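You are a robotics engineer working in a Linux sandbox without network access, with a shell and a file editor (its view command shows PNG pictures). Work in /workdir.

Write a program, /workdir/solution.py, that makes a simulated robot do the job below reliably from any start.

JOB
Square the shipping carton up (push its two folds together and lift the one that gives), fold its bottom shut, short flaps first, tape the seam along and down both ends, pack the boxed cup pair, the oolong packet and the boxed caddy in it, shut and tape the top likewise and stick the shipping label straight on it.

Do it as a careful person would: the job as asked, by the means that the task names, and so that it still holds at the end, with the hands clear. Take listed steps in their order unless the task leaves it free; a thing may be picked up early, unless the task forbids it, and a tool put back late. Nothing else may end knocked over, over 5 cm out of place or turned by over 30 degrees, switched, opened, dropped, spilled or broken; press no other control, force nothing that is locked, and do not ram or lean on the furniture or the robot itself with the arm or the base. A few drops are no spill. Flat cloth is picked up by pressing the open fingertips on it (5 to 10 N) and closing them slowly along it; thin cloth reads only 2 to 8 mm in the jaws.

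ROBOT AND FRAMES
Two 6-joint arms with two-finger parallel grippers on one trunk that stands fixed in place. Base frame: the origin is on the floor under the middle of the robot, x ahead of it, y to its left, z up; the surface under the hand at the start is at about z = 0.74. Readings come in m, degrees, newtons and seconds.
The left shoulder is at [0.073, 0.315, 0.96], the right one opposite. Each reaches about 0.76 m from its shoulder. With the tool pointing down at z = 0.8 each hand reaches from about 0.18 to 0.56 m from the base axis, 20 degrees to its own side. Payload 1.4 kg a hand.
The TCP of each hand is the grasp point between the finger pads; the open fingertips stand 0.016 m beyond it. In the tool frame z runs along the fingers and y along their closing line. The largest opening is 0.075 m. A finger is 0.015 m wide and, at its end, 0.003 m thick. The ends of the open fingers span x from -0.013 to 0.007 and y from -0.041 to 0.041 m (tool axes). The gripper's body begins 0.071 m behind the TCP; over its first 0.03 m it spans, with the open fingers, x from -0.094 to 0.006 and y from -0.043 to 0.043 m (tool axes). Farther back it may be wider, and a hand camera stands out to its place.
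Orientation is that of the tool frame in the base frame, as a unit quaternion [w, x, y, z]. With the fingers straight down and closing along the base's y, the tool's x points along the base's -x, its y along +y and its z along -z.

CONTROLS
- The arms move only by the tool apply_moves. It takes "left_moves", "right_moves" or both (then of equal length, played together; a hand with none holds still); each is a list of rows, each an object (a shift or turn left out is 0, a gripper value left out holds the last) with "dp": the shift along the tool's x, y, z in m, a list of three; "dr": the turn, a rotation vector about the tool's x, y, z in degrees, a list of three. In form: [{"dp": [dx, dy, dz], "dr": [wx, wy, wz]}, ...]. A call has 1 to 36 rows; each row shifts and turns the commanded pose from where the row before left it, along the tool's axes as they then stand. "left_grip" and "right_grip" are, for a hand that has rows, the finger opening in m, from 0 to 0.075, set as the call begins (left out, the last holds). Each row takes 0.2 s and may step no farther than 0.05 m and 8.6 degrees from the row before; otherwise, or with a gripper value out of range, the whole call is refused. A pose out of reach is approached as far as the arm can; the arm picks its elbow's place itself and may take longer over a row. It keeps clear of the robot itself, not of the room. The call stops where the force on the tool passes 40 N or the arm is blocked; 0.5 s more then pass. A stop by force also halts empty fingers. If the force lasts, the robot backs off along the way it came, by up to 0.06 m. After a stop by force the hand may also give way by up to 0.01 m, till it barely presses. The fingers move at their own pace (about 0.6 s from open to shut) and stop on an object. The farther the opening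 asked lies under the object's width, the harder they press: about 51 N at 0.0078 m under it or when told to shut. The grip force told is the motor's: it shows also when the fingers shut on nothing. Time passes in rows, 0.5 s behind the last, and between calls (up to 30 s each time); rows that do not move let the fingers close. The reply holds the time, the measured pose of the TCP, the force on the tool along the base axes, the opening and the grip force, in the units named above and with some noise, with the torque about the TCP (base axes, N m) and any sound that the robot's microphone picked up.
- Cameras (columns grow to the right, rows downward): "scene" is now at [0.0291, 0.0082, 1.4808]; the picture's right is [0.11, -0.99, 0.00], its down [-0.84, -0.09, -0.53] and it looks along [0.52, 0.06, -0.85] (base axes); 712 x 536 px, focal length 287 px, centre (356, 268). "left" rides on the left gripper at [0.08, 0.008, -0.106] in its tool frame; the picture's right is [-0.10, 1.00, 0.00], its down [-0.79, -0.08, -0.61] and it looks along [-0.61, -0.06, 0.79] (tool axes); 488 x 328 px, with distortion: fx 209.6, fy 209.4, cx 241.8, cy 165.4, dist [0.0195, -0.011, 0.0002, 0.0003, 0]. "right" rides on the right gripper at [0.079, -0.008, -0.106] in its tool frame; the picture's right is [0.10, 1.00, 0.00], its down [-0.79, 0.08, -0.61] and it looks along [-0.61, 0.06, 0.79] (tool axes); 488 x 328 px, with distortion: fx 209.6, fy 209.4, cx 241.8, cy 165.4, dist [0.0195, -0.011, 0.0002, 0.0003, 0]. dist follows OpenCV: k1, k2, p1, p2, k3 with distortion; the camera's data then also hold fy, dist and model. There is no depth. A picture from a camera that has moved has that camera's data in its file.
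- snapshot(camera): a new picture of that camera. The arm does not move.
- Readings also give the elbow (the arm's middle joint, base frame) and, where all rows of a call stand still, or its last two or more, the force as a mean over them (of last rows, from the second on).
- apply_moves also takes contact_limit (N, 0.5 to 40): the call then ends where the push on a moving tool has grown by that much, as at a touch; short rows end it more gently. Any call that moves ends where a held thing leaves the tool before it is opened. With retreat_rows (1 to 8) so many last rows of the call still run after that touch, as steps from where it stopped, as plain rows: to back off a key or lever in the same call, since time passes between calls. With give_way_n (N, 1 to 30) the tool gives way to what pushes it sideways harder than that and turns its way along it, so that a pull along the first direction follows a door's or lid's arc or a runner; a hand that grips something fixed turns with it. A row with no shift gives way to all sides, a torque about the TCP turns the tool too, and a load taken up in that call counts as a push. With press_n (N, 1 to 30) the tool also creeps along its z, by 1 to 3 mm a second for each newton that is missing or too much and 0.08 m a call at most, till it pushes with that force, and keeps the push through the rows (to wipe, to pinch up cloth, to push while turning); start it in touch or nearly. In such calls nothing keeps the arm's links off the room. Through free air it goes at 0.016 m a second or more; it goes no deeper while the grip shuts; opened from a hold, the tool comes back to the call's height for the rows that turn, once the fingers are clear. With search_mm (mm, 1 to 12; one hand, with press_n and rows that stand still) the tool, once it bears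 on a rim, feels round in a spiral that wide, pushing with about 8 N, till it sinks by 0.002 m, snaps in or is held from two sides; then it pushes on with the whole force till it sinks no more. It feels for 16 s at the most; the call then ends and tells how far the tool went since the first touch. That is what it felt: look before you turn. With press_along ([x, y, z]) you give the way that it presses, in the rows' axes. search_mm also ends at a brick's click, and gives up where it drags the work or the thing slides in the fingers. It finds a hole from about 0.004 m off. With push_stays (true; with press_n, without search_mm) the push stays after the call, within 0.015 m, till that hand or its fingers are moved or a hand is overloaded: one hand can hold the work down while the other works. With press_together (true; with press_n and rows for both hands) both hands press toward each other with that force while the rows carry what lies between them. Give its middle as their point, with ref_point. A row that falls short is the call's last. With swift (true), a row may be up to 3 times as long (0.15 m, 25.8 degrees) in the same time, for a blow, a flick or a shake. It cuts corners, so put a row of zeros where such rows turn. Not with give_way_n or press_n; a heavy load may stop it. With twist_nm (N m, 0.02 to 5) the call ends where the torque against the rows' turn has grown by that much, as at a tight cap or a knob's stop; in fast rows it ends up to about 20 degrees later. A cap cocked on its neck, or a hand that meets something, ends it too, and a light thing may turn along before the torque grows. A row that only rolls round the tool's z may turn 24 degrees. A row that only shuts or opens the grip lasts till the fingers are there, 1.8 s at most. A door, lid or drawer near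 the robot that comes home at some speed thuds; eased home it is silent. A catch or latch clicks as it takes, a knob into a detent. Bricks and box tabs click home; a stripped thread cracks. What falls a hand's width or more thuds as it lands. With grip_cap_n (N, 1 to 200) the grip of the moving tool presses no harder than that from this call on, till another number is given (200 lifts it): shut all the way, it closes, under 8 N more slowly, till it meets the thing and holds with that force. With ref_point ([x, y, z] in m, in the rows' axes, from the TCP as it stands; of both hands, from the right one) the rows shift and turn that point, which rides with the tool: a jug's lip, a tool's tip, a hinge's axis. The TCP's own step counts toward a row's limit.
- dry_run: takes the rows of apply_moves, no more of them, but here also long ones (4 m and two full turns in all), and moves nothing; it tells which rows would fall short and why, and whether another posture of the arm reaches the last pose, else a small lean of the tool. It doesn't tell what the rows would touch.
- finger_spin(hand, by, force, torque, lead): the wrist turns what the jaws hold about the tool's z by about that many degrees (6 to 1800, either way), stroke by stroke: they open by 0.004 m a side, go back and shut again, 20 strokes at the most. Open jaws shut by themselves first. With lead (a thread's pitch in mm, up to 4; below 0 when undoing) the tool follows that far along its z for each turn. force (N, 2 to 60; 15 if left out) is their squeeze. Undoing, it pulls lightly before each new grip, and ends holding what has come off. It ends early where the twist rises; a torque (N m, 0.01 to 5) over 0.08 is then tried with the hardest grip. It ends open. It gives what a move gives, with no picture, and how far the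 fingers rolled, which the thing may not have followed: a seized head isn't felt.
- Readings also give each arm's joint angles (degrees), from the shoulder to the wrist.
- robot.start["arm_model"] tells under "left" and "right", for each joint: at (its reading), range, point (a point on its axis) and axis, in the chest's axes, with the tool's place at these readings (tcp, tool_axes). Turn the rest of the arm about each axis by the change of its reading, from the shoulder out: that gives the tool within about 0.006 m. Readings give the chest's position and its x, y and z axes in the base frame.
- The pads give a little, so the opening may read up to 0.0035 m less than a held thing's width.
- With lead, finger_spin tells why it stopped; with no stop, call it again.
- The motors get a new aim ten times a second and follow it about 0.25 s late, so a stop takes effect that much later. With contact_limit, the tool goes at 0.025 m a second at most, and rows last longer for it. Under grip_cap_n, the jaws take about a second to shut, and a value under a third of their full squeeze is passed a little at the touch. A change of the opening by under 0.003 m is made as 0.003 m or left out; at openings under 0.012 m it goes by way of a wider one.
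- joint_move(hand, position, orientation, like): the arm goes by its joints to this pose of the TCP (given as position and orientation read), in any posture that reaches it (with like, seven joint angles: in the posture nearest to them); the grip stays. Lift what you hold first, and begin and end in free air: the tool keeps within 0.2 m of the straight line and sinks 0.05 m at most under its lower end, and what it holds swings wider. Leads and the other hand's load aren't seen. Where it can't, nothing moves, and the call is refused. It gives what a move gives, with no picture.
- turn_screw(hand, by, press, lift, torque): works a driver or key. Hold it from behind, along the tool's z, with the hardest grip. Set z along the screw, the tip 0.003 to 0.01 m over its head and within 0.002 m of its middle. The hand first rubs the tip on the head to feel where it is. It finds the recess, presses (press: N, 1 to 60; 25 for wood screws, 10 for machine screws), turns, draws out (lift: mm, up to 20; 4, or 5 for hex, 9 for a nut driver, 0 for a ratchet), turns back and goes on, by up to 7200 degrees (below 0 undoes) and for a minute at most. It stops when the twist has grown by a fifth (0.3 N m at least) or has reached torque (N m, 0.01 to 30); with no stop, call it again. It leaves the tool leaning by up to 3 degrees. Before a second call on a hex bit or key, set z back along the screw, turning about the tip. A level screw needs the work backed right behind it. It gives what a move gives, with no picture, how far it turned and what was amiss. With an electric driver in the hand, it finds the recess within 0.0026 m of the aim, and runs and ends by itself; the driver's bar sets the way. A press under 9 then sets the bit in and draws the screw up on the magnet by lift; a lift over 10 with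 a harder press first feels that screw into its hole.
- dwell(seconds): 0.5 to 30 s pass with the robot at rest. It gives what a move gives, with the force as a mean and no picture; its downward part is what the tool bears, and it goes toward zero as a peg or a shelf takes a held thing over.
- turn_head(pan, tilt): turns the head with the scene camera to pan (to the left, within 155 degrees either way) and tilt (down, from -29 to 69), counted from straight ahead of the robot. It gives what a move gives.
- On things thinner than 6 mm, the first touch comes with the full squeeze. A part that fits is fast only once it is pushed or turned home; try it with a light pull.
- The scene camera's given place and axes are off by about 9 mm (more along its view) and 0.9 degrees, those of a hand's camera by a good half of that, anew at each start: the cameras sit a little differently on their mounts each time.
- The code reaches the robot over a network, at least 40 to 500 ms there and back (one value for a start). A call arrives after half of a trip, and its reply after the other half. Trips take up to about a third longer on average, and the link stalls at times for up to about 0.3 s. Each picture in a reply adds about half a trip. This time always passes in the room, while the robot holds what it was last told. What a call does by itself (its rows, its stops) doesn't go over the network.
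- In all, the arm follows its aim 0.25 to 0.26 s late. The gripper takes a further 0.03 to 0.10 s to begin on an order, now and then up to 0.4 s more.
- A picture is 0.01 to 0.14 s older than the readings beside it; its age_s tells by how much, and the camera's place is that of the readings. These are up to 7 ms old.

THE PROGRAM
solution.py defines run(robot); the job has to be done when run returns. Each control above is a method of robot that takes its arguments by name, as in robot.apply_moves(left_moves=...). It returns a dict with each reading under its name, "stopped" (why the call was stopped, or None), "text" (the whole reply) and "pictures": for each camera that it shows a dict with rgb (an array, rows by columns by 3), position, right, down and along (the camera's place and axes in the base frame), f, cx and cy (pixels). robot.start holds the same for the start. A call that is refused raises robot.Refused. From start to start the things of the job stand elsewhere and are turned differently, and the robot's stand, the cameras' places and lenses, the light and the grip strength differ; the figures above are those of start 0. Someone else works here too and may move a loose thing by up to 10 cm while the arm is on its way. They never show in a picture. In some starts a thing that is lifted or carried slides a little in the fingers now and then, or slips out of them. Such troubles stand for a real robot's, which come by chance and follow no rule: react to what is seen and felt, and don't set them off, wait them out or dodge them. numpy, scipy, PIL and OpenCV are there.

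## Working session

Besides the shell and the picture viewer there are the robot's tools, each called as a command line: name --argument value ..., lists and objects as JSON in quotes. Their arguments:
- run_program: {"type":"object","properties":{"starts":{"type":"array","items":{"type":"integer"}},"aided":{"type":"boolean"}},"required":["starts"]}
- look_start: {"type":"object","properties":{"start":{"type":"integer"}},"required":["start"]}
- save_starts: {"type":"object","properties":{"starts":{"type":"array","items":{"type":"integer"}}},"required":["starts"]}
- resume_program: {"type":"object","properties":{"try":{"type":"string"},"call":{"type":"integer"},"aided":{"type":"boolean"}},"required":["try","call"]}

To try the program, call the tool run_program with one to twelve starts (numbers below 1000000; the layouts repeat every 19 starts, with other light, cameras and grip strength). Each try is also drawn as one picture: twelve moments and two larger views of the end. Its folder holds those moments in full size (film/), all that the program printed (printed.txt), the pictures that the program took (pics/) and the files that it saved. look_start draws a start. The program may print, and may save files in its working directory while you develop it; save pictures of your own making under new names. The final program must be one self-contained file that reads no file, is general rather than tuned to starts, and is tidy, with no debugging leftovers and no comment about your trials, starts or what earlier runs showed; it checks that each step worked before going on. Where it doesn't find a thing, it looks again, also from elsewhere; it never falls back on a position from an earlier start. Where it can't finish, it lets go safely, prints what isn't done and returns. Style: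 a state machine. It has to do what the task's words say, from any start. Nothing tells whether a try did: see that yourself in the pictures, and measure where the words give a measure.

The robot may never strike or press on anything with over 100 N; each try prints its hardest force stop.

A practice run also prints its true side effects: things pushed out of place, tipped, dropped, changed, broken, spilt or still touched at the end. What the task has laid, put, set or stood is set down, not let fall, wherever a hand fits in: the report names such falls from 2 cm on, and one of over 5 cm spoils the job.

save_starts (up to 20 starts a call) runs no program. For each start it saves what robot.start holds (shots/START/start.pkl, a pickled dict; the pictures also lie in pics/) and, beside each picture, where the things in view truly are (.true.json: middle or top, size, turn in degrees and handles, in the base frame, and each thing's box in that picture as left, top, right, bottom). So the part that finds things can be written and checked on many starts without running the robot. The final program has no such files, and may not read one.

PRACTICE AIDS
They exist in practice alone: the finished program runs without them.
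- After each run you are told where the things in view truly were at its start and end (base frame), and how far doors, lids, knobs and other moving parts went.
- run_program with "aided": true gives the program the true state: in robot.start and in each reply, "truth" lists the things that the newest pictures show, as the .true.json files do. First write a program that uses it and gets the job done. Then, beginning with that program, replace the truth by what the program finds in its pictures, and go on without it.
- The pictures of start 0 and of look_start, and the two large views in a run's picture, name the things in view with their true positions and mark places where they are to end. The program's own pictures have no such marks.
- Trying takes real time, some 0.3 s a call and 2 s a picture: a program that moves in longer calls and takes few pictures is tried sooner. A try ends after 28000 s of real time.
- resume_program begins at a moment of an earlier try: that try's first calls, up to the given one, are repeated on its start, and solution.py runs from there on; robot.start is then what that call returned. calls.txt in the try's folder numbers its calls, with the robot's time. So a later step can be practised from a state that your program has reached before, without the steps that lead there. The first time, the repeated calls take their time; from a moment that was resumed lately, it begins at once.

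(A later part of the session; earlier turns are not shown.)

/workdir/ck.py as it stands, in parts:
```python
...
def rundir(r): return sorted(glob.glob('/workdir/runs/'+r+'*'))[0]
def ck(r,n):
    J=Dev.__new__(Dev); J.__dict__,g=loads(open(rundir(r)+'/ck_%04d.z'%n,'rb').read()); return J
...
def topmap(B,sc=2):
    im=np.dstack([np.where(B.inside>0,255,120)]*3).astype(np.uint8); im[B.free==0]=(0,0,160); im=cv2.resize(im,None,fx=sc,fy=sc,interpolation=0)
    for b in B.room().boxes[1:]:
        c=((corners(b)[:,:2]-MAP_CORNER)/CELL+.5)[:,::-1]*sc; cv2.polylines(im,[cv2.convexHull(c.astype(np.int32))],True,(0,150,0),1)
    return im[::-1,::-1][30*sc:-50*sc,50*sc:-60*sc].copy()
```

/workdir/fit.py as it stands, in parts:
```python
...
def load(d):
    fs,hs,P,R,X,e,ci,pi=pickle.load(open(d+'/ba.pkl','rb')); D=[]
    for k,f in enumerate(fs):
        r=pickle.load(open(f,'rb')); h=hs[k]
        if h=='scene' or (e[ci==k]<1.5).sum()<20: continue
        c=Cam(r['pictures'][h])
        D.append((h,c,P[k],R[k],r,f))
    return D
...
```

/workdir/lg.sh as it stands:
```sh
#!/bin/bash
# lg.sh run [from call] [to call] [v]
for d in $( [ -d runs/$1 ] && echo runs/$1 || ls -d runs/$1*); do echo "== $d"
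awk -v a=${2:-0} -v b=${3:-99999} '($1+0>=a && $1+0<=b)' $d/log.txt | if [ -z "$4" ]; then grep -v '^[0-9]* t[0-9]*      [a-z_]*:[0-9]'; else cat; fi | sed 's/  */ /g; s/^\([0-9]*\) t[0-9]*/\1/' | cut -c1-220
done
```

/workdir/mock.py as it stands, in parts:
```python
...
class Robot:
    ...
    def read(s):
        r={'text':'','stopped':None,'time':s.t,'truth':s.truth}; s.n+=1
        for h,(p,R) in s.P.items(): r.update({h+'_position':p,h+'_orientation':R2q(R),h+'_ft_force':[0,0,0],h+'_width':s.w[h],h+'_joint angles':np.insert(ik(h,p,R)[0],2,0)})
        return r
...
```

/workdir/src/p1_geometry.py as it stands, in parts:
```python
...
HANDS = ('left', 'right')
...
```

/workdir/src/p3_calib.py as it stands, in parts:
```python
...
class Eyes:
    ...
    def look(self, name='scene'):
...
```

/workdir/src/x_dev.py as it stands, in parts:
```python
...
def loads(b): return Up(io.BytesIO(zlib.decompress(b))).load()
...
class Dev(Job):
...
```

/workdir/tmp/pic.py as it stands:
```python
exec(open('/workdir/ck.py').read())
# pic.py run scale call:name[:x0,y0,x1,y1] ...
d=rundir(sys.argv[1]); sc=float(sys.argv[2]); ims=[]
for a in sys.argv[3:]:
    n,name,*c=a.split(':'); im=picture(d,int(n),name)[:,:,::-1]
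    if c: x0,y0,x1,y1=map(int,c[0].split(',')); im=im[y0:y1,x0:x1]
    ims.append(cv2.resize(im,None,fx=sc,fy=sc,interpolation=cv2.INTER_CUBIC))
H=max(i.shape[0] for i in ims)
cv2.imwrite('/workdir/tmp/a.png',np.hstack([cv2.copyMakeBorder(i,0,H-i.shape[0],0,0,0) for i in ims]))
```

```bash
cd /workdir && ./lg.sh 099_start96 1 484 | grep -E "oolong|gauge|CHECK|carry" | cut -c1-150; cat > tmp/q.py <<'EOF'
exec(open('/workdir/ck.py').read())
J=ck('099_start96',508); topmap(J.bench)
EOF
python3 tmp/q.py; cp tmp/a.png tmp/b.png; python3 tmp/pic.py 099_start96 2 510:scene:80,130,380,370;  python3 - <<'EOF'
import cv2,numpy as np
a=cv2.imread('/workdir/tmp/b.png'); b=cv2.imread('/workdir/tmp/a.png')
b=cv2.resize(b,None,fx=a.shape[0]/b.shape[0],fy=a.shape[0]/b.shape[0])
cv2.imwrite('/workdir/tmp/a.png',np.hstack([a,b]))
EOF
```

```text
52 gauge [-9 5 0] 0.1 offsets [ 1. 0. 0.3 -1.5 3.6 -1.3] [-0.1 0.2 0. 4.1 -1. 0.2]
52 oolong packet at [506 212 757] 43 | err [-0 -1 0] yaw 0 tilt 0 m0.96
53 CHECK square 0 square:2260
56 CHECK square 0 prepare:2082/square
58 carry tape gun to [385 -483 769] -57
67 >> take:1908/carry stopped in row 4 (right hand): the held thing left the tool; the commanded pose is now the measured one
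74 CHECK square 0 square:2260
78 CHECK square 0 prepare:2082/square
80 carry tape gun to [385 -483 769] -57
91 hold take:1909/carry m0.96 n70 w22 [0 0 -1] [-0 -2 -0] tape gun at [618 -391 792] 1 | err [2 -2 0] [1 -0 2] yaw -0 tilt 0
94 hold put:1921/carry m1.00 n37 w22 [0 -0 2] [-0 -5 0] tape gun at [380 -481 783] -57 | err [-1 -1 1] [-0 -1 4] yaw -0 tilt 5
101 see put:1931/carry m0.66 n93 moved [14 -6 0] tape gun at [399 -490 769] -55 | err [5 -6 0] [4 -6 0] yaw 1 tilt 0
101 carry boxed cup pair to [460 400 759] 180
112 hold take:1909/carry m0.99 n111 w54 [-1 1 0] [-0 -1 -0] boxed cup pair at [454 313 787] 175 | err [-0 -1 0] yaw -1 tilt 1
115 hold put:1921/carry m0.98 n115 w54 [-0 0 -0] [-0 0 -0] boxed cup pair at [456 399 788] 180 | err [-1 -1 0] yaw -0 tilt 1
122 see put:1931/carry m1.00 n97 moved [0 1 0] boxed cup pair at [460 401 759] -180 | err [-1 1 0] yaw 0 tilt 0
122 carry oolong packet to [340 480 757] 150
125 see approach:1855/take m1.00 n114 moved [-2 0 0] oolong packet at [505 213 757] 43 | err [-1 -1 0] yaw -0 tilt 0
133 hold take:1909/carry m1.00 n73 w49 [-0 -2 -0] [0 -0 -0] oolong packet at [502 214 785] 42 | err [-1 -1 1] yaw -1 tilt 0
136 hold put:1921/carry m1.00 n90 w49 [-1 -0 1] [0 1 0] oolong packet at [340 476 787] 149 | err [-2 -1 2] yaw 0 tilt 1
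143 see put:1931/carry m0.67 n119 moved [-2 2 0] oolong packet at [338 482 757] 152 | err [-4 3 -12] yaw 2 tilt 16
158 CHECK square 0 prepare:2082/square
160 see look_round:1848/prepare m1.00 n36 moved [7 4 0] oolong packet at [345 486 757] 159 | err [4 7 -12] yaw 9 tilt 16
195 see gauge:2256/square m0.86 n422 moved [-7 16 -0] carton at [388 122 813] 9 [86 0 1 -23 -3 2 1 -1 1] | err [-1 -1 -0] yaw 0.2 true [87 -0 0 0 1 1 
196 CHECK fold_bottom 0 prepare:2082/roll
220 CHECK fold_bottom 1 prepare:2082/fold_flaps
275 CHECK tape_bottom 1 prepare:2082/tape_seam
295 CHECK tape_bottom 1 prepare:2082/tape_seam
377 CHECK pack 1 prepare:2082/roll
395 CHECK pack 1 prepare:2082/roll
418 CHECK pack 2 prepare:2082/roll
441 CHECK pack 3 prepare:2082/pack
459 CHECK pack 3 prepare:2082/pack
461 carry boxed cup pair to [380 340 759] 150
472 hold take:1909/carry m1.00 n106 w54 [-1 1 -0] [-0 -1 -0] boxed cup pair at [452 397 786] 180 | err [-1 0 0] yaw -0 tilt 1
475 hold put:1921/carry m1.00 n109 w54 [-0 -0 -0] [0 -0 -0] boxed cup pair at [378 341 787] 150 | err [-1 -2 1] yaw -0 tilt 1
482 see put:1931/carry m1.00 n92 moved [-3 -2 0] boxed cup pair at [377 338 759] 149 | err [-0 -1 0] yaw 0 tilt 0
483 CHECK pack 3 prepare:2082/pack
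```

View /workdir/tmp/a.png

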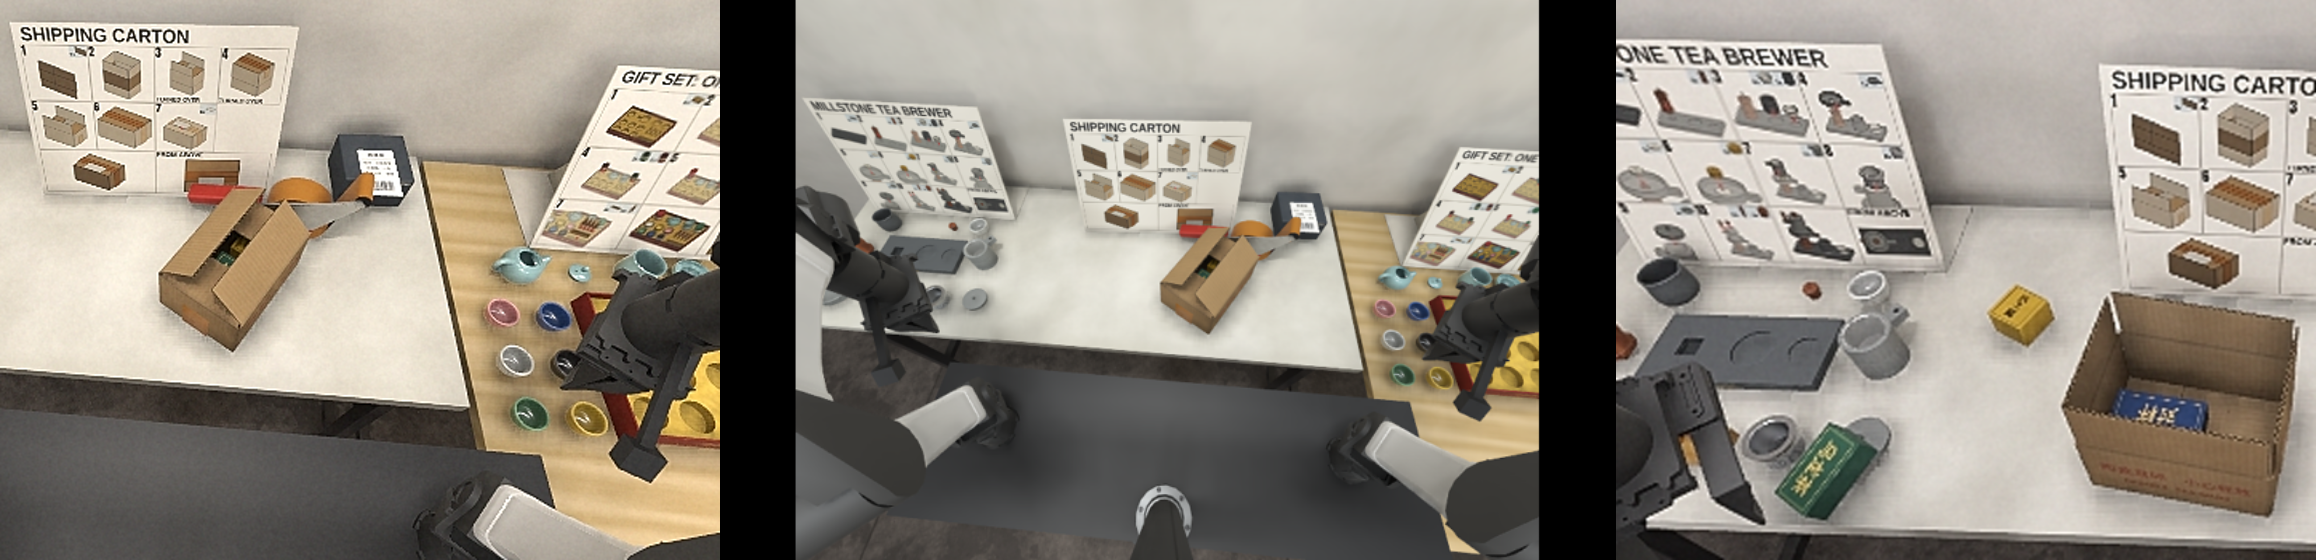

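```bash
cd /workdir && cat ck.py; cat src/p3* | sed -n 1,125p
```

```text
exec(open('/workdir/load.py').read())
__name__='__main__'
exec(compile(open('/workdir/src/x_dev.py').read(),'x_dev','exec'))
def rundir(r): return sorted(glob.glob('/workdir/runs/'+r+'*'))[0]
def ck(r,n):
    J=Dev.__new__(Dev); J.__dict__,g=loads(open(rundir(r)+'/ck_%04d.z'%n,'rb').read()); return J
def fitfile(r,n,tag='carton'):
    d=rundir(r); (thing,views,spread,others,reach),T,g=loads(open(glob.glob(d+'/fit_%04d_%s.z'%(n,tag))[0],'rb').read())
    for v in views:
        v.rgb=picture(d,v.call,v.name); v.hidden=np.unpackbits(v.hidden)[:v.rgb.shape[0]*v.rgb.shape[1]].reshape(v.rgb.shape[:2])>0
    return thing,views,spread,others,reach,T,g
def picture(d,call,name):
    L=[l.split() for l in open(d+'/calls.txt')]; P=sorted(glob.glob(d+'/pics/*.png'),key=lambda f:int(os.path.basename(f).split('_')[0]))
    S=[int(l[0]) for l in L if l[3]=='snapshot']; f=P[len(P)-len(S)+S.index(call)]; assert name in f,(f,name)
    return cv2.imread(f)[:,:,::-1].copy()
def explain(J,needs):
    room=J.bench.room('carton',*GOODS)
    for nd in needs:
        if isinstance(nd,dict):
            o=''
            for h,p in nd.items():
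                q,m=J.arms[h].ik(p); B=np.vstack(J.arms[h].ball_groups(q,.03)); G=[room.gap(b[None]) for b in B]; o+=' %s joint %.0f room %.0f ball %d at %s body %.0f;'%(h,m,min(G)*1000,np.argmin(G),mm(B[np.argmin(G),:3]),BODY.gap(B[5:])*1000)
            print(o)
        elif isinstance(nd,np.ndarray): print(' balls',round(room.gap(nd)*1000))
        elif not isinstance(nd,Thing): print(' num %.2f'%nd)
def topmap(B,sc=2):
    im=np.dstack([np.where(B.inside>0,255,120)]*3).astype(np.uint8); im[B.free==0]=(0,0,160); im=cv2.resize(im,None,fx=sc,fy=sc,interpolation=0)
    for b in B.room().boxes[1:]:
        c=((corners(b)[:,:2]-MAP_CORNER)/CELL+.5)[:,::-1]*sc; cv2.polylines(im,[cv2.convexHull(c.astype(np.int32))],True,(0,150,0),1)
    return im[::-1,::-1][30*sc:-50*sc,50*sc:-60*sc].copy()

# ---------------------------------------------------------------- cameras and calibration


def camera_pose(picture):
    u, _, vt = np.linalg.svd(np.column_stack([picture['right'], picture['down'], picture['along']]))
    return vec(*picture['position']), u @ vt


def looking(eye, target, roll=0, lift=18):
    """The pose of a hand's camera that has the target so many degrees from its axis, away from the fingers."""
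    d = unit(target - eye)
    right = unit(np.cross((0, 0, 1), d))
    return eye, np.column_stack([right, np.cross(d, right), d]) @ Rz(roll) @ Rx(-lift)


class View:
    """A picture with the pose and lens of its camera."""

    def __init__(self, name, picture, pose, white):
        self.name, self.rgb, self.pose, self.white = name, picture['rgb'], pose, white
        self.focal, self.centre = vec(picture['f'], picture.get('fy', picture['f'])), vec(picture['cx'], picture['cy'])
        self.k1, self.k2 = picture.get('dist', (0, 0))[:2]
        self.hidden, self.tints = None, {}

    def stretch(self, x):
        r2 = np.minimum((x * x).sum(-1, keepdims=True), 3)
        return 1 + r2 * (self.k1 + self.k2 * r2)

    def depth(self, points):
        return (points - self.pose[0]) @ self.pose[1][:, 2]

    def pixels(self, points):
        c = (points - self.pose[0]) @ self.pose[1]
        x = c[..., :2] / np.maximum(c[..., 2:], .01)
        return x * self.stretch(x) * self.focal + self.centre

    def plane(self, pixels):
        """Where the rays of pixels pass the plane 1 m before the camera, in its axes."""
        x = (pixels - self.centre) / self.focal
        x = x / self.stretch(x / self.stretch(x))
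        return np.concatenate([x, np.ones_like(x[..., :1])], -1)

    def at_height(self, pixels, z):
        d = self.plane(pixels) @ self.pose[1].T
        return self.pose[0] + d * (z - self.pose[0][2]) / d[..., 2:]

    def cover(self, solids):
        """The pixels that convex solids, given by their corners, cover."""
        mask = np.zeros(self.rgb.shape[:2], np.uint8)
        for corners in solids:
            corners = corners[self.depth(corners) > .015]
            if len(corners) > 2:
                hull = cv2.convexHull(np.round(np.clip(self.pixels(corners), -3000, 3000) * 8).astype(np.int32))
                cv2.fillConvexPoly(mask, hull, 1, shift=3)
        return mask > 0

    def sample(self, image, pixels):
        grid = pixels.reshape(len(pixels), -1, 2).astype(np.float32)
        return cv2.remap(image, grid, None, cv2.INTER_LINEAR, borderMode=cv2.BORDER_REPLICATE).reshape(
            pixels.shape[:-1] + image.shape[2:])


def near_zone(focus):
    """Obstacles that fence in the space in which an arm can move before the table is mapped."""
    return Room([box(BASE, (-1, -1, 0), (1, 1, .865))]) + [box(frame(0, 0, heading(focus) + a), (far, -1, 0), (1, 1, 1.04))
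                                                           for a, far in ((-45, .6), (-15, .5), (10, .5), (45, .7))]


def calibration_poses(arm, mount, focus, count):
    """Safe and much different postures in which the hand's camera sees the focus, as a tour."""
    rng, found, fence = np.random.default_rng(1), [], near_zone(focus)
    for _ in range(6000):
        eye = rng.uniform((.15, -.25, .9), (.45, .4, 1.25)) * (1, arm.side, 1)
        pose = on(looking(eye, focus + rng.normal(0, .05, 3), rng.uniform(-140, 140), 14), inverse(mount))
        q, margin = arm.ik(pose)
        if margin > 10 and q[1] > -45 and 35 < q[4] < 145:
            spheres = arm.balls(q)
            if min(fence.gap(spheres), BODY.gap(spheres[5:]) - .02, (spheres[:, 1] * arm.side).min() + .12) > .015:
                found.append(q)
    found, chosen = np.array(found), [REST]
    for _ in range(count):
        spread = np.linalg.norm((found[:, None] - chosen) * (2, 1.5, 1.5, 1, 1, .7), axis=2).min(1)
        chosen.append(found[spread.argmax()])
    tour = [chosen.pop(0)]
    while chosen:
        tour.append(chosen.pop(min(range(len(chosen)), key=lambda i: abs(chosen[i] - tour[-1]).max())))
    return [arm.fk(q) for q in tour[1:]]


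def features(view):
    """Rays and descriptors of the marked points in a picture."""
    grey = cv2.resize(cv2.cvtColor(view.rgb, cv2.COLOR_RGB2GRAY), None, fx=2, fy=2, interpolation=cv2.INTER_CUBIC)
    keys, marks = cv2.SIFT_create(3000, contrastThreshold=.02).detectAndCompute(grey, 255 - 255 * cv2.resize(
        view.hidden.astype(np.uint8), grey.shape[::-1], interpolation=cv2.INTER_NEAREST))
    return view.plane((cv2.KeyPoint_convert(keys) + .25) / 2 - .5), np.sqrt(marks / marks.sum(1, keepdims=True))


def matches(a, b, seen_a, seen_b):
    """Pairs of features that show the same point in two views."""
    likeness = seen_a[1] @ seen_b[1].T
    i, j = np.arange(len(likeness)), likeness.argmax(1)
    best, mutual = likeness[i, j], likeness.argmax(0)[j] == i
    likeness[i, j] = 0
    keep = mutual & (1 - best < .64 * (1 - likeness.max(1)))
    i, j = i[keep], j[keep]
    ra, rb, base = seen_a[0][i] @ a.pose[1].T, seen_b[0][j] @ b.pose[1].T, b.pose[0] - a.pose[0]
    normal = np.cross(ra, rb)
    size = np.linalg.norm(normal, axis=1) + 1e-9
    far = [(np.cross(base, r) * normal).sum(1) / size ** 2 for r in (ra, rb)]
    keep = (abs(normal @ base) / size < .05) & (np.minimum(*far) > .05) & (np.maximum(*far) < 1.5)
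    i, j = i[keep], j[keep]
    if len(i) >= 10:
        _, keep = cv2.findEssentialMat(seen_a[0][i, :2], seen_b[0][j, :2], EYE, cv2.RANSAC, .999, 1.2 / 210)
        if keep is not None and keep.sum() >= 10:
            return zip(i[keep[:, 0] > 0], j[keep[:, 0] > 0])
    return []


def tracks(views):
    """For every sighting of a point that three views or more show: the view, the point and the ray."""
    seen, parent, groups = [features(v) for v in views], {}, {}

    def root(k, i):
        key = k, *np.round(seen[k][0][i], 4)
```

```bash
cd /workdir && sed -n 178,273p src/p3*; ls runs/099_start96/pics | sort -n | head -8 | tr '\n' ' '; head -8 runs/099_start96/calls.txt | cut -c1-100; cat runs/099_start96/pics/$(ls runs/099_start96/pics | sort -n | head -1)
```

```text
        JXt, JCt = JX.transpose(0, 2, 1), JC.transpose(0, 2, 1)
        Vi, gx = np.linalg.inv(total(JXt @ JX, point, count) + 100 * EYE), total(JXt @ r, point, count)
        W = total(JCt @ JX, point * len(views) + view, count * len(views)).reshape(count, -1, 3)
        S = block_diag(*total(JCt @ JC, view, len(views))) - np.tensordot(W @ Vi, W, ((0, 2), (0, 2)))
        g = total(JCt @ r, view, len(views)).ravel() - (W @ Vi @ gx).sum(0)[:, 0]
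        dx = np.linalg.solve(B.T @ S @ B + np.diag(spread ** -2.), -B.T @ g - x / spread ** 2)
        x, X = x + dx, X - (Vi @ (gx + ((B @ dx) @ W)[..., None]))[..., 0]
    return x, X, off[:, 0]


def nudged(pose, x):
    """A pose shifted by x[:3] mm and turned by x[3:] degrees."""
    return on(pose, (x[:3] / 1000, rotmat(x[3:6])))


class Eyes:
    """Takes pictures with corrected camera poses and colours, and marks what the robot itself hides."""

    AROUND = vec(*[unit(d) for d in itertools.product((-1, 0, 1), repeat=3) if any(d)])

    def __init__(self, robot, arms):
        self.robot, self.arms = robot, arms
        pictures = robot.start['pictures']
        self.given = {h: on(inverse(arms[h].fk(arms[h].read)), camera_pose(pictures[h])) for h in HANDS}
        self.mount = dict(self.given)          # the pose of each hand's camera in its tool frame
        self.head = camera_pose(pictures['scene'])
        self.white = {name: np.ones(3) for name in pictures}

    def look(self, name='scene'):
        picture, arms = self.robot.snapshot(camera=name)['pictures'][name], self.arms
        if name in HANDS:
            arms[name].read = arms[name].nominal.ik(on(camera_pose(picture), inverse(self.given[name])))[0]
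        view = View(name, picture, on(arms[name].pose, self.mount[name]) if name in HANDS else self.head, self.white[name])
        solids = [corners(PLATE)]
        for h in HANDS:
            groups = arms[h].ball_groups(arms[h].q, arms[h].width)
            groups += [np.vstack([groups[2][1], groups[3][-1]])]
            for group in groups[3:6] if h == name else groups:
                radii = group[:, None, 3:] + (.002 if h == name else .005)
                solids.append((group[:, None, :3] + radii * self.AROUND).reshape(-1, 3))
        view.hidden = view.cover(solids)
        return view

    def calibrate(self, count=12):
        """Find the faults of joints and cameras from pictures of the bench.  Gives the views and the points seen."""
        arms, focus = self.arms, .6 * unit(self.head[1][:, 2] * (1, 1, 0)) + (0, 0, .83)
        fence, shots = near_zone(focus), []
        arms.travel({h: arms[h].fk(REST) for h in HANDS}, fence, {h: 0 for h in HANDS})
        views = [self.look()]
        for h in HANDS:
            for pose in calibration_poses(arms[h], self.mount[h], focus, count):
                with contextlib.suppress(Setback):
                    arms.travel({h: pose}, fence)
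                    views.append(self.look(h))
                    shots.append((h, arms[h].q, arms[h].lead.copy()))
            arms.park(fence, [h])
        return views, self.solve(views, shots)

    def solve(self, views, shots):
        def poses_of(x):
            fault, chance = dict(zip(HANDS, x[6:48].reshape(2, 21))), x[48:].reshape(-1, 6)
            return [nudged(self.head, x)] + [
                shifted(on(self.arms[h].fk(q + fault[h][:6] - fault[h][6:12] * lead + extra),
                           nudged(self.mount[h], fault[h][12:18])), fault[h][18:] / 1000)
                for (h, q, lead), extra in zip(shots, chance)]

        # for each arm: joint offsets, backlash, the camera's mount and the shoulder's place
        arm_spread = (.7, .5, .5, 3, 3, 3, .05, .04, .04, .08, .08, .08, 3.5, 3.5, 4.5, .4, .4, .4, 10, 5, 4)
        spread = np.r_[9, 9, 11, 1, .8, .8, arm_spread * 2, (.08, .08, .08, .15, .15, .15) * len(shots)]
        sightings = tracks(views)
        if len(sightings[0]) < 300:
            raise Setback('the cameras see too little to calibrate by')
        x, points, off = adjust(views, sightings, poses_of, spread)
        if np.median(off) > .8:
            raise Setback('the calibration does not fit the pictures')
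        for name in self.white:
            rgb = np.vstack([v.rgb[~v.hidden][::7] for v in views if v.name == name]).astype(float)
            rgb = rgb[(rgb.min(1) > np.percentile(rgb.min(1), 55)) & (rgb.max(1) < 250)]
            self.white[name] = np.median(rgb / rgb[:, 1:2], axis=0) * np.median(rgb[:, 1])
        for view, pose in zip(views, poses_of(x)):
            view.pose, view.white = pose, self.white[view.name]
        self.head = views[0].pose
        for h, fault in zip(HANDS, x[6:48].reshape(2, 21)):
            arm, self.mount[h] = self.arms[h], nudged(self.mount[h], fault[12:18])
            arm.offset, arm.backlash = arm.offset + fault[:6], arm.backlash + fault[6:12]
            arm.base, arm.limits = shifted(arm.base, fault[18:] / 1000), LIMITS + arm.offset[:, None]
            arm.aim = arm.pose
        return points[np.bincount(sightings[1], off < 1) >= 4]

    def reframe(self, F, views):
        """Move everything that is known about the robot, and some views, by F."""
        self.head = on(F, self.head)
        for view in views:
            view.pose = on(F, view.pose)
        for h in HANDS:
            self.arms[h].base, self.arms[h].aim = on(F, self.arms[h].base), on(F, self.arms[h].aim)
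000_left.json 000_left.png 000_right.json 000_right.png 000_scene.json 000_scene.png 003_scene.json 003_scene.png 1 5.6 s apply_moves
2 5.7 s snapshot
3 10.3 s apply_moves
4 10.4 s snapshot
5 13.4 s apply_moves
6 13.4 s snapshot
7 17.2 s apply_moves
8 17.3 s snapshot
{"position": [0.1683, 0.4873, 1.1159], "right": [0.0836, 0.9965, 0.0089], "down": [0.7932, -0.0718, 0.6048], "along": [0.6032, -0.0436, -0.7963], "f": 209.6, "cx": 241.8, "cy": 165.4, "fy": 209.4, "dist": [0.0195, -0.011, 0.0002, 0.0003, 0], "model": "radial", "age_s": 0.097}
```

```bash
cd /workdir && cat > tmp/cl.py <<'EOF'
exec(open('/workdir/ck.py').read())
import json
def survey_view(run):
    d=rundir(run); n=min(int(f[-6:-2]) for f in glob.glob(d+'/ck_*.z'))
    J=Dev.__new__(Dev); J.__dict__,g=loads(open(d+'/ck_%04d.z'%n,'rb').read())
    P=sorted(glob.glob(d+'/pics/*_scene.png'),key=lambda f:int(os.path.basename(f).split('_')[0]))[1]
    pic=json.load(open(P[:-3]+'json')); pic['rgb']=cv2.imread(P)[:,:,::-1].copy()
    class R:
        def snapshot(s,camera): return {'pictures':{'scene':pic}}
    J.eyes.robot=R()
    for h in HANDS: J.arms[h].width=0
    return J,J.eyes.look('scene'),g
def truth(start):
    T={}
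    for f in glob.glob('/workdir/shots/%d/pics/*.true.json'%(start%19))+glob.glob('/workdir/shots/%d/*.true.json'%(start%19)):
        t=json.load(open(f))
        for x in (t['things'] if isinstance(t,dict) else t): T[x['name']+str(np.round(x['centre'][:2],2))]=x
    return T
EOF
cat > tmp/q.py <<'EOF'
exec(open('/workdir/tmp/cl.py').read())
rows=[]
for r in ('099_start96','092_start77','099_start99'):
    J,v,g=survey_view(r)
    grey=(v.rgb/v.white).mean(2).astype(np.float32)
    G=cv2.morphologyEx(cv2.GaussianBlur(grey,(0,0),.8),cv2.MORPH_GRADIENT,np.ones((3,3)))
    c=(slice(170,360),slice(90,330))
    a=cv2.resize(v.rgb[c][:,:,::-1],None,fx=2,fy=2); b=cv2.resize(np.dstack([np.clip(G[c]*1000,0,255)]*3).astype(np.uint8),None,fx=2,fy=2)
    m=topmap(J.bench); m=cv2.resize(m[:, :m.shape[1]//2],(400,380))
    rows.append(np.hstack([a,b,m]))
    print(r,[ (x['name'],np.round(x['centre'],3).tolist(),x.get('size')) for x in truth(int(r.split('start')[1])).values() if 'lid' in x['name']])
cv2.imwrite('/workdir/tmp/a.png',np.vstack(rows))
EOF
python3 tmp/q.py; ls shots | tr '\n' ' '
```

```text
0 1 10 11 12 13 14 15 16 17 18 2 3 4 5 6 7 8 9 Traceback (most recent call last):
  File "/workdir/tmp/q.py", line 4, in <module>
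    J,v,g=survey_view(r)
          ~~~~~~~~~~~^^^
  File "<string>", line 12, in survey_view
  File "x_dev", line 58, in look_
NameError: name 'SPY' is not defined. Did you mean: 'Spy'?
```

View /workdir/tmp/a.png

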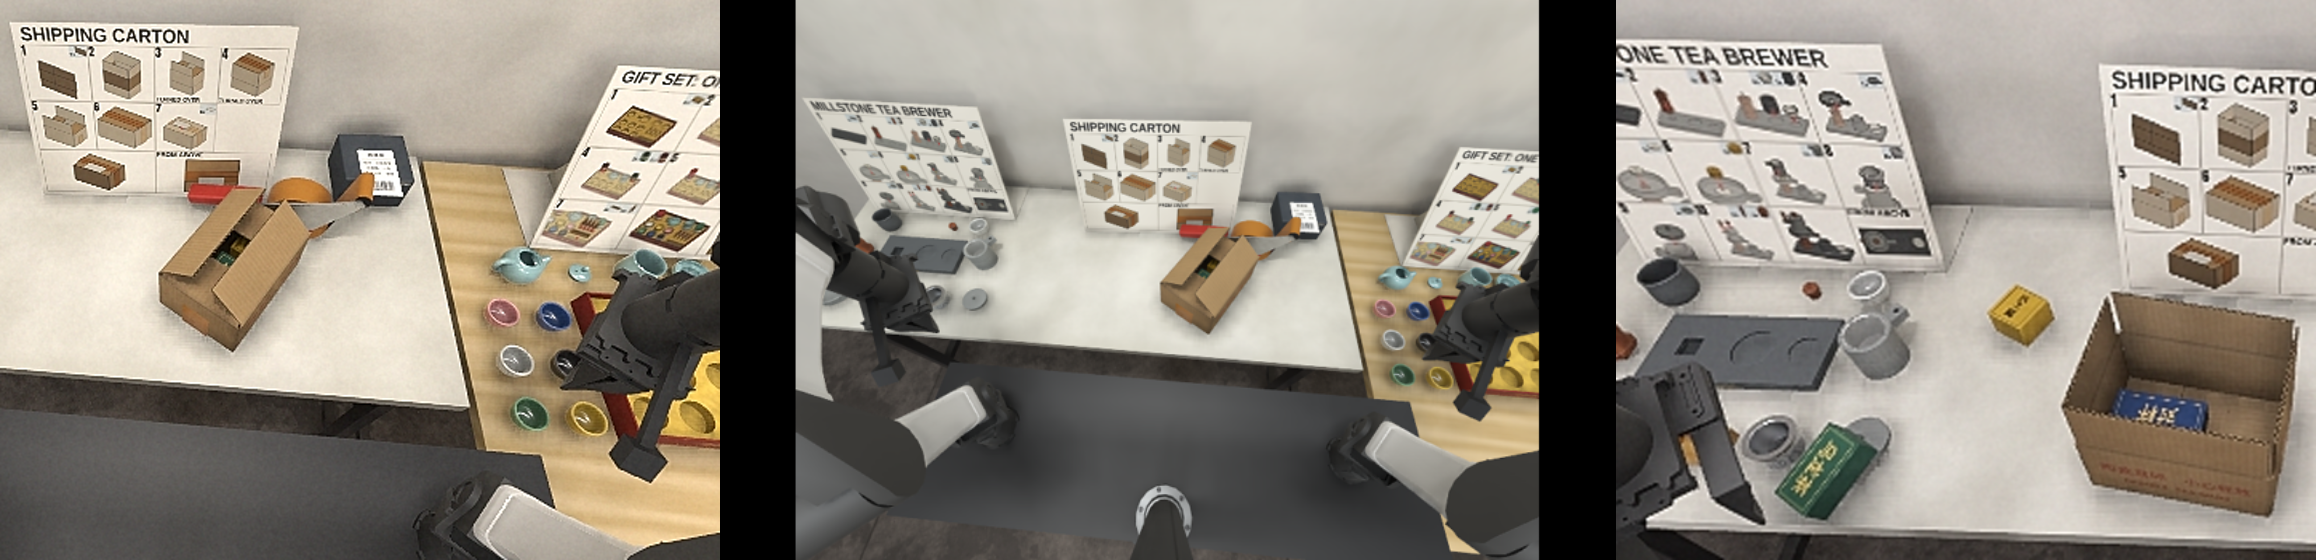

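```bash
cd /workdir && rm tmp/a.png; sed -i "s/return J,J.eyes.look('scene'),g/return J,_look(J.eyes,'scene'),g/" tmp/cl.py && python3 tmp/q.py; ls shots/1 shots/1/* | head -12
```

```text
shots/1/start.pkl

shots/1:
pics
start.pkl

shots/1/pics:
000_left.json
000_left.png
000_left.true.json
000_right.json
000_right.pngTraceback (most recent call last):
  File "/workdir/tmp/q.py", line 11, in <module>
    print(r,[ (x['name'],np.round(x['centre'],3).tolist(),x.get('size')) for x in truth(int(r.split('start')[1])).values() if 'lid' in x['name']])
                                                                                  ~~~~~^^^^^^^^^^^^^^^^^^^^^^^^^^
  File "<string>", line 17, in truth
KeyError: 'centre'
```

```bash
cd /workdir && head -c 700 shots/1/pics/000_scene.true.json; python3 - <<'EOF'
import json,glob
for L in (1,4):
  for f in glob.glob(f'/workdir/shots/{L}/pics/*scene.true.json'):
    t=json.load(open(f)); t=t['things'] if isinstance(t,dict) else t
    print([(x['name'],x.get('centre') or x.get('top'),x.get('size')) for x in t if 'carton' not in x['name'] and abs((x.get('centre') or x.get('top'))[1])>.4][:14])
EOF
```

```text
{"time_s": 0.0, "things": [{"name": "shipping carton", "centre": [0.427, -0.006, 0.742], "size": [0.2, 0.096, 0.004], "yaw": -76.0, "tilt": 0, "foot_top_z": [0.74, 0.743]}, {"name": "boxed cup pair", "centre": [0.467, 0.31, 0.759], "size": [0.104, 0.054, 0.038], "yaw": 175.0, "tilt": 0, "foot_top_z": [0.74, 0.778], "box": [221, 251, 255, 296]}, {"name": "shipping carton inside", "top": [0.386, -0.016, 0.813], "size": [0.188, 0.128], "yaw": -76.0}, {"name": "oolong packet", "centre": [0.515, 0.208, 0.757], "size": [0.088, 0.05, 0.034], "yaw": 43.0, "tilt": 0, "foot_top_z": [0.74, 0.774], "box": [267, 240, 303, 279]}, {"name": "boxed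 caddy", "centre": [0.577, 0.317, 0.76], "size": [0.054, 0.05[('millstone lid', [0.395, 0.46, 0.752], [0.058, 0.058, 0.024])]
[('millstone lid', [0.445, 0.51, 0.752], [0.058, 0.058, 0.024]), ('millstone bowl', [0.575, 0.524, 0.771], [0.083, 0.06, 0.062]), ('infuser basket', [0.435, 0.6, 0.758], [0.057, 0.057, 0.037])]
```

```bash
cd /workdir && sed -i "s/for x in (t\['things'\] if isinstance(t,dict) else t): T/for x in [x for x in t['things'] if 'centre' in x]: T/" tmp/cl.py && python3 tmp/q.py
```

```text
099_start96 [('millstone lid', [0.395, 0.46, 0.752], [0.058, 0.058, 0.024])]
092_start77 [('millstone lid', [0.395, 0.46, 0.752], [0.058, 0.058, 0.024])]
099_start99 [('millstone lid', [0.445, 0.51, 0.752], [0.058, 0.058, 0.024])]
```

View /workdir/tmp/a.png

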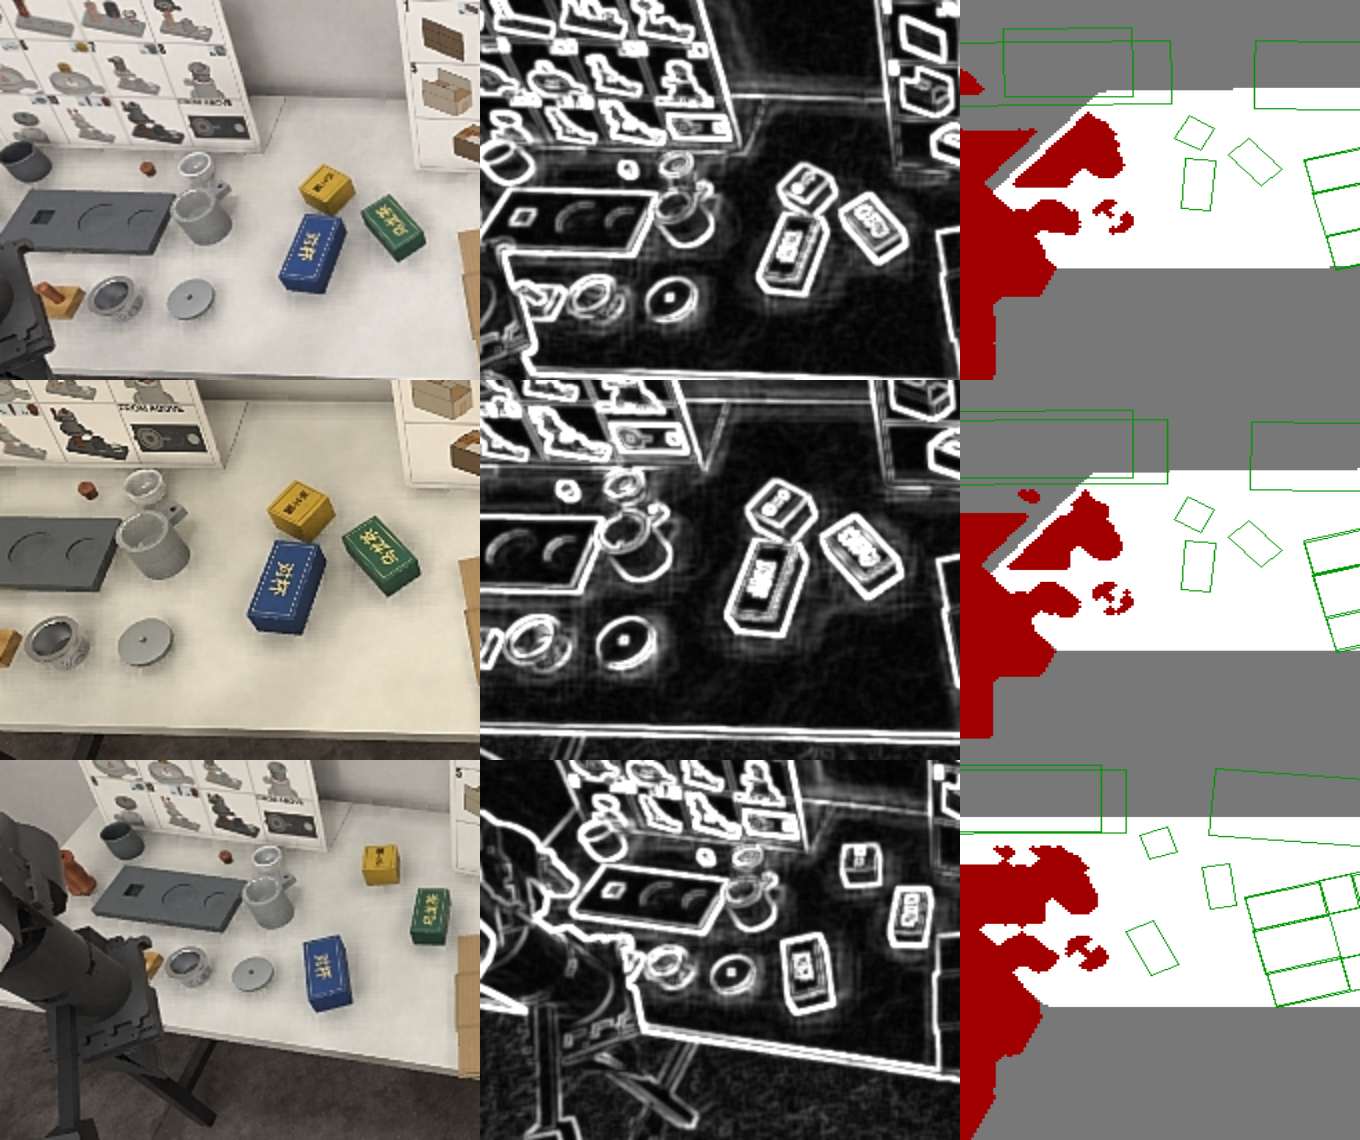

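```bash
cd /workdir; wc -l src/*; cat src/p5*
```

```text
   247 src/p1_geometry.py
   296 src/p2_arms.py
   273 src/p3_calib.py
   420 src/p4_things.py
   112 src/p5_bench.py
   153 src/p6_poses.py
   221 src/p7_plan.py
   431 src/p8_worker.py
   633 src/p9_job.py
   138 src/x_dev.py
  2924 total

# ---------------------------------------------------------------- the map of the bench

CLUTTER_TOP = TABLE + .075


def cells(points):
    return tuple(np.clip(np.round((points[..., :2] - MAP_CORNER) / CELL).astype(int), 0, np.subtract(MAP_SIZE, 1)).T)


def boards(points):
    """Boxes round the upright boards (the leaflets) among points."""
    points = points[(points[:, 2] > CLUTTER_TOP + .015) & (points[:, 2] < 1.1)]
    _, groups = connected_components(np.linalg.norm(points[:, None, :2] - points[:, :2], axis=2) < .07)
    for group in (points[groups == k] for k in np.flatnonzero(np.bincount(groups) >= 10)):
        for limit in (.03, .012, .006):
            middle = group.mean(0)
            normal = np.linalg.svd(group - middle, full_matrices=False)[2][2]
            group = group[abs((group - middle) @ normal) <= max(limit, np.median(abs((group - middle) @ normal)))]
        normal *= np.sign(normal[:2] @ middle[:2])
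        R = Rz(heading(normal)) @ Ry(-math.degrees(math.asin(normal[2])))
        if R[2, 2] > .8:
            along, up = (group - middle) @ R[:, 1], (vec(TABLE, 1.04) - middle[2]) / R[2, 2]
            yield box((middle, R), (-.003, along.min() - .02, up[0]), (.05, along.max() + .02, up[1]))


class Bench:
    """The table, what stands fast on it, and the things of the job."""

    def __init__(self, eyes, views, points):
        self.things, scene = {}, views[0]
        for name in ('tape gun', *GOODS, 'carton', 'label feeder'):
            found = (self.search(name, view) for view in views)
            self.things[name] = next(filter(None, found), None)
            if self.things[name] is None:
                raise Setback(f'the {name} is nowhere to be seen')
        F = self.levelling(views)
        eyes.reframe(F, views)
        for name, thing in self.things.items():
            self.things[name] = fit(thing, views, thing.on_table(20, 15), self.others(name), .015)
        back = frame(*self.things['label feeder'].pose[0][:2], self.find_table(scene), TABLE)
        self.fixed = [box(back, (.1, -2, -1), (.3, 2, 1)), *boards(F[0] + points @ F[1].T)]
        self.find_clutter(scene)
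        self.fixed.append(self.further_leaflet(back))

    def others(self, *names):
        """The things that may hide the named ones."""
        return [thing for name, thing in self.things.items()
                if thing and name not in names and not (name == 'carton' and thing.flat)]

    def search(self, name, view):
        others = self.others(name)
        if name in GOODS:
            return find_good(name, view, others)
        return {'carton': find_carton, 'tape gun': find_gun, 'label feeder': find_feeder}[name](view, others)

    def levelling(self, views):
        """The change of frame that puts the things' feet on a level table."""
        rows, errors = [], []
        for name, thing in self.things.items():
            found = fit(thing, views, np.r_[20, 20, 20, thing.on_table(0, 15)[3:]], self.others(name))
            x, y, z = np.vstack(found.solids()).mean(0)
            weight = found.match * (.3 if name == 'label feeder' else 1)
            rows.append(weight * vec(1, y, .45 - x))
            errors.append(weight * (thing.pose[0][2] - found.pose[0][2]))
        rows = np.array(rows)
        lift, *turn = np.linalg.solve(rows.T @ rows + np.diag((.002, .002, .002)), rows.T @ errors)
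        R, pivot = rotmat(np.degrees((*turn, 0))), vec(.45, 0, TABLE)
        return pivot + (0, 0, lift) - R @ pivot, R

    def find_table(self, scene):
        """Map how far inside the white table's edge each cell lies, up to the feeder.  Gives the table's heading."""
        place, R = self.things['label feeder'].pose
        white = (top_view(scene, tinted(scene, 'white') * ~scene.hidden) > .5) & ((GRID - place[:2]) @ R[:2, 0] < 0)
        white = ndimage.binary_opening(white, iterations=2)
        covered = top_view(scene, scene.cover([s for thing in self.things.values() for s in thing.solids()])) > .5
        labels, _ = ndimage.label(white | ndimage.binary_dilation(covered, iterations=6))
        hull = cv2.convexHull(np.argwhere(white & (labels == labels[cells(self.things['carton'].pose[0])]))[:, ::-1].astype(np.int32))
        table = cv2.fillConvexPoly(np.zeros(MAP_SIZE, np.uint8), hull, 1)
        self.inside = (ndimage.distance_transform_edt(table) - ndimage.distance_transform_edt(1 - table)) * CELL
        slopes = np.dstack(np.gradient(ndimage.gaussian_filter(self.inside, 8))) / CELL
        return heading(slopes[(abs(self.inside) < .05) & (slopes @ R[:2, 0] > .98)].sum(0) + R[:2, 0])

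    def find_clutter(self, scene):
        """How far each cell of the map lies from things that are no part of the job, on the table or beside it."""
        grey = (scene.rgb / scene.white).mean(2).astype(np.float32)
        rough = cv2.morphologyEx(cv2.GaussianBlur(grey, (0, 0), .8), cv2.MORPH_GRADIENT, np.ones((3, 3))) > .13
        bare = (tinted(scene, 'white') > .6) | (grey > .5) & (tinted(scene, 'card') > .5)
        known = scene.cover([corners(b) for b in self.room().boxes[1:] + [PLATE]])
        strange, unseen = (top_view(scene, image & ~ndimage.binary_dilation(known, iterations=6)) > .5
                           for image in (rough | ~bare, scene.hidden))
        slope = np.abs(np.gradient(self.inside))
        beside = slope[1] > .5 * slope[0]
        clutter = (strange | unseen) & ((self.inside > .015) | beside & (self.inside < -.025)) | unseen & beside
        clutter = ndimage.binary_opening(ndimage.binary_closing(clutter, iterations=2), iterations=1)
        labels, _ = ndimage.label(clutter)
        clutter &= np.bincount(labels.ravel())[labels] * CELL ** 2 > .0008
        self.free = ndimage.distance_transform_edt(~clutter) * CELL

    def further_leaflet(self, back):
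        """The cameras see little of the wall to the left of the carton's own leaflet, so another is assumed to lean there."""
        ends = [((corners(board) - back[0]) @ back[1][:, 1]).max() for board in self.fixed[1:]
                if np.linalg.norm(board[0] - self.things['carton'].pose[0]) < .45]
        return box(on(back, (vec(-.03, 0, 0), Ry(16))), (0, min(ends, default=-.07) + .15, 0), (.05, 2, .31))

    def clutter_distance(self, points):
        return np.hypot(self.free[cells(points)], np.maximum(points[:, 2] - CLUTTER_TOP, 0))

    def room(self, *without):
        """All obstacles but the table, without some things."""
        things = [thing for name, thing in self.things.items() if thing and name not in without]
        return Room(self.fixed + [b for thing in things for b in thing.boxes()], self.clutter_distance)
```

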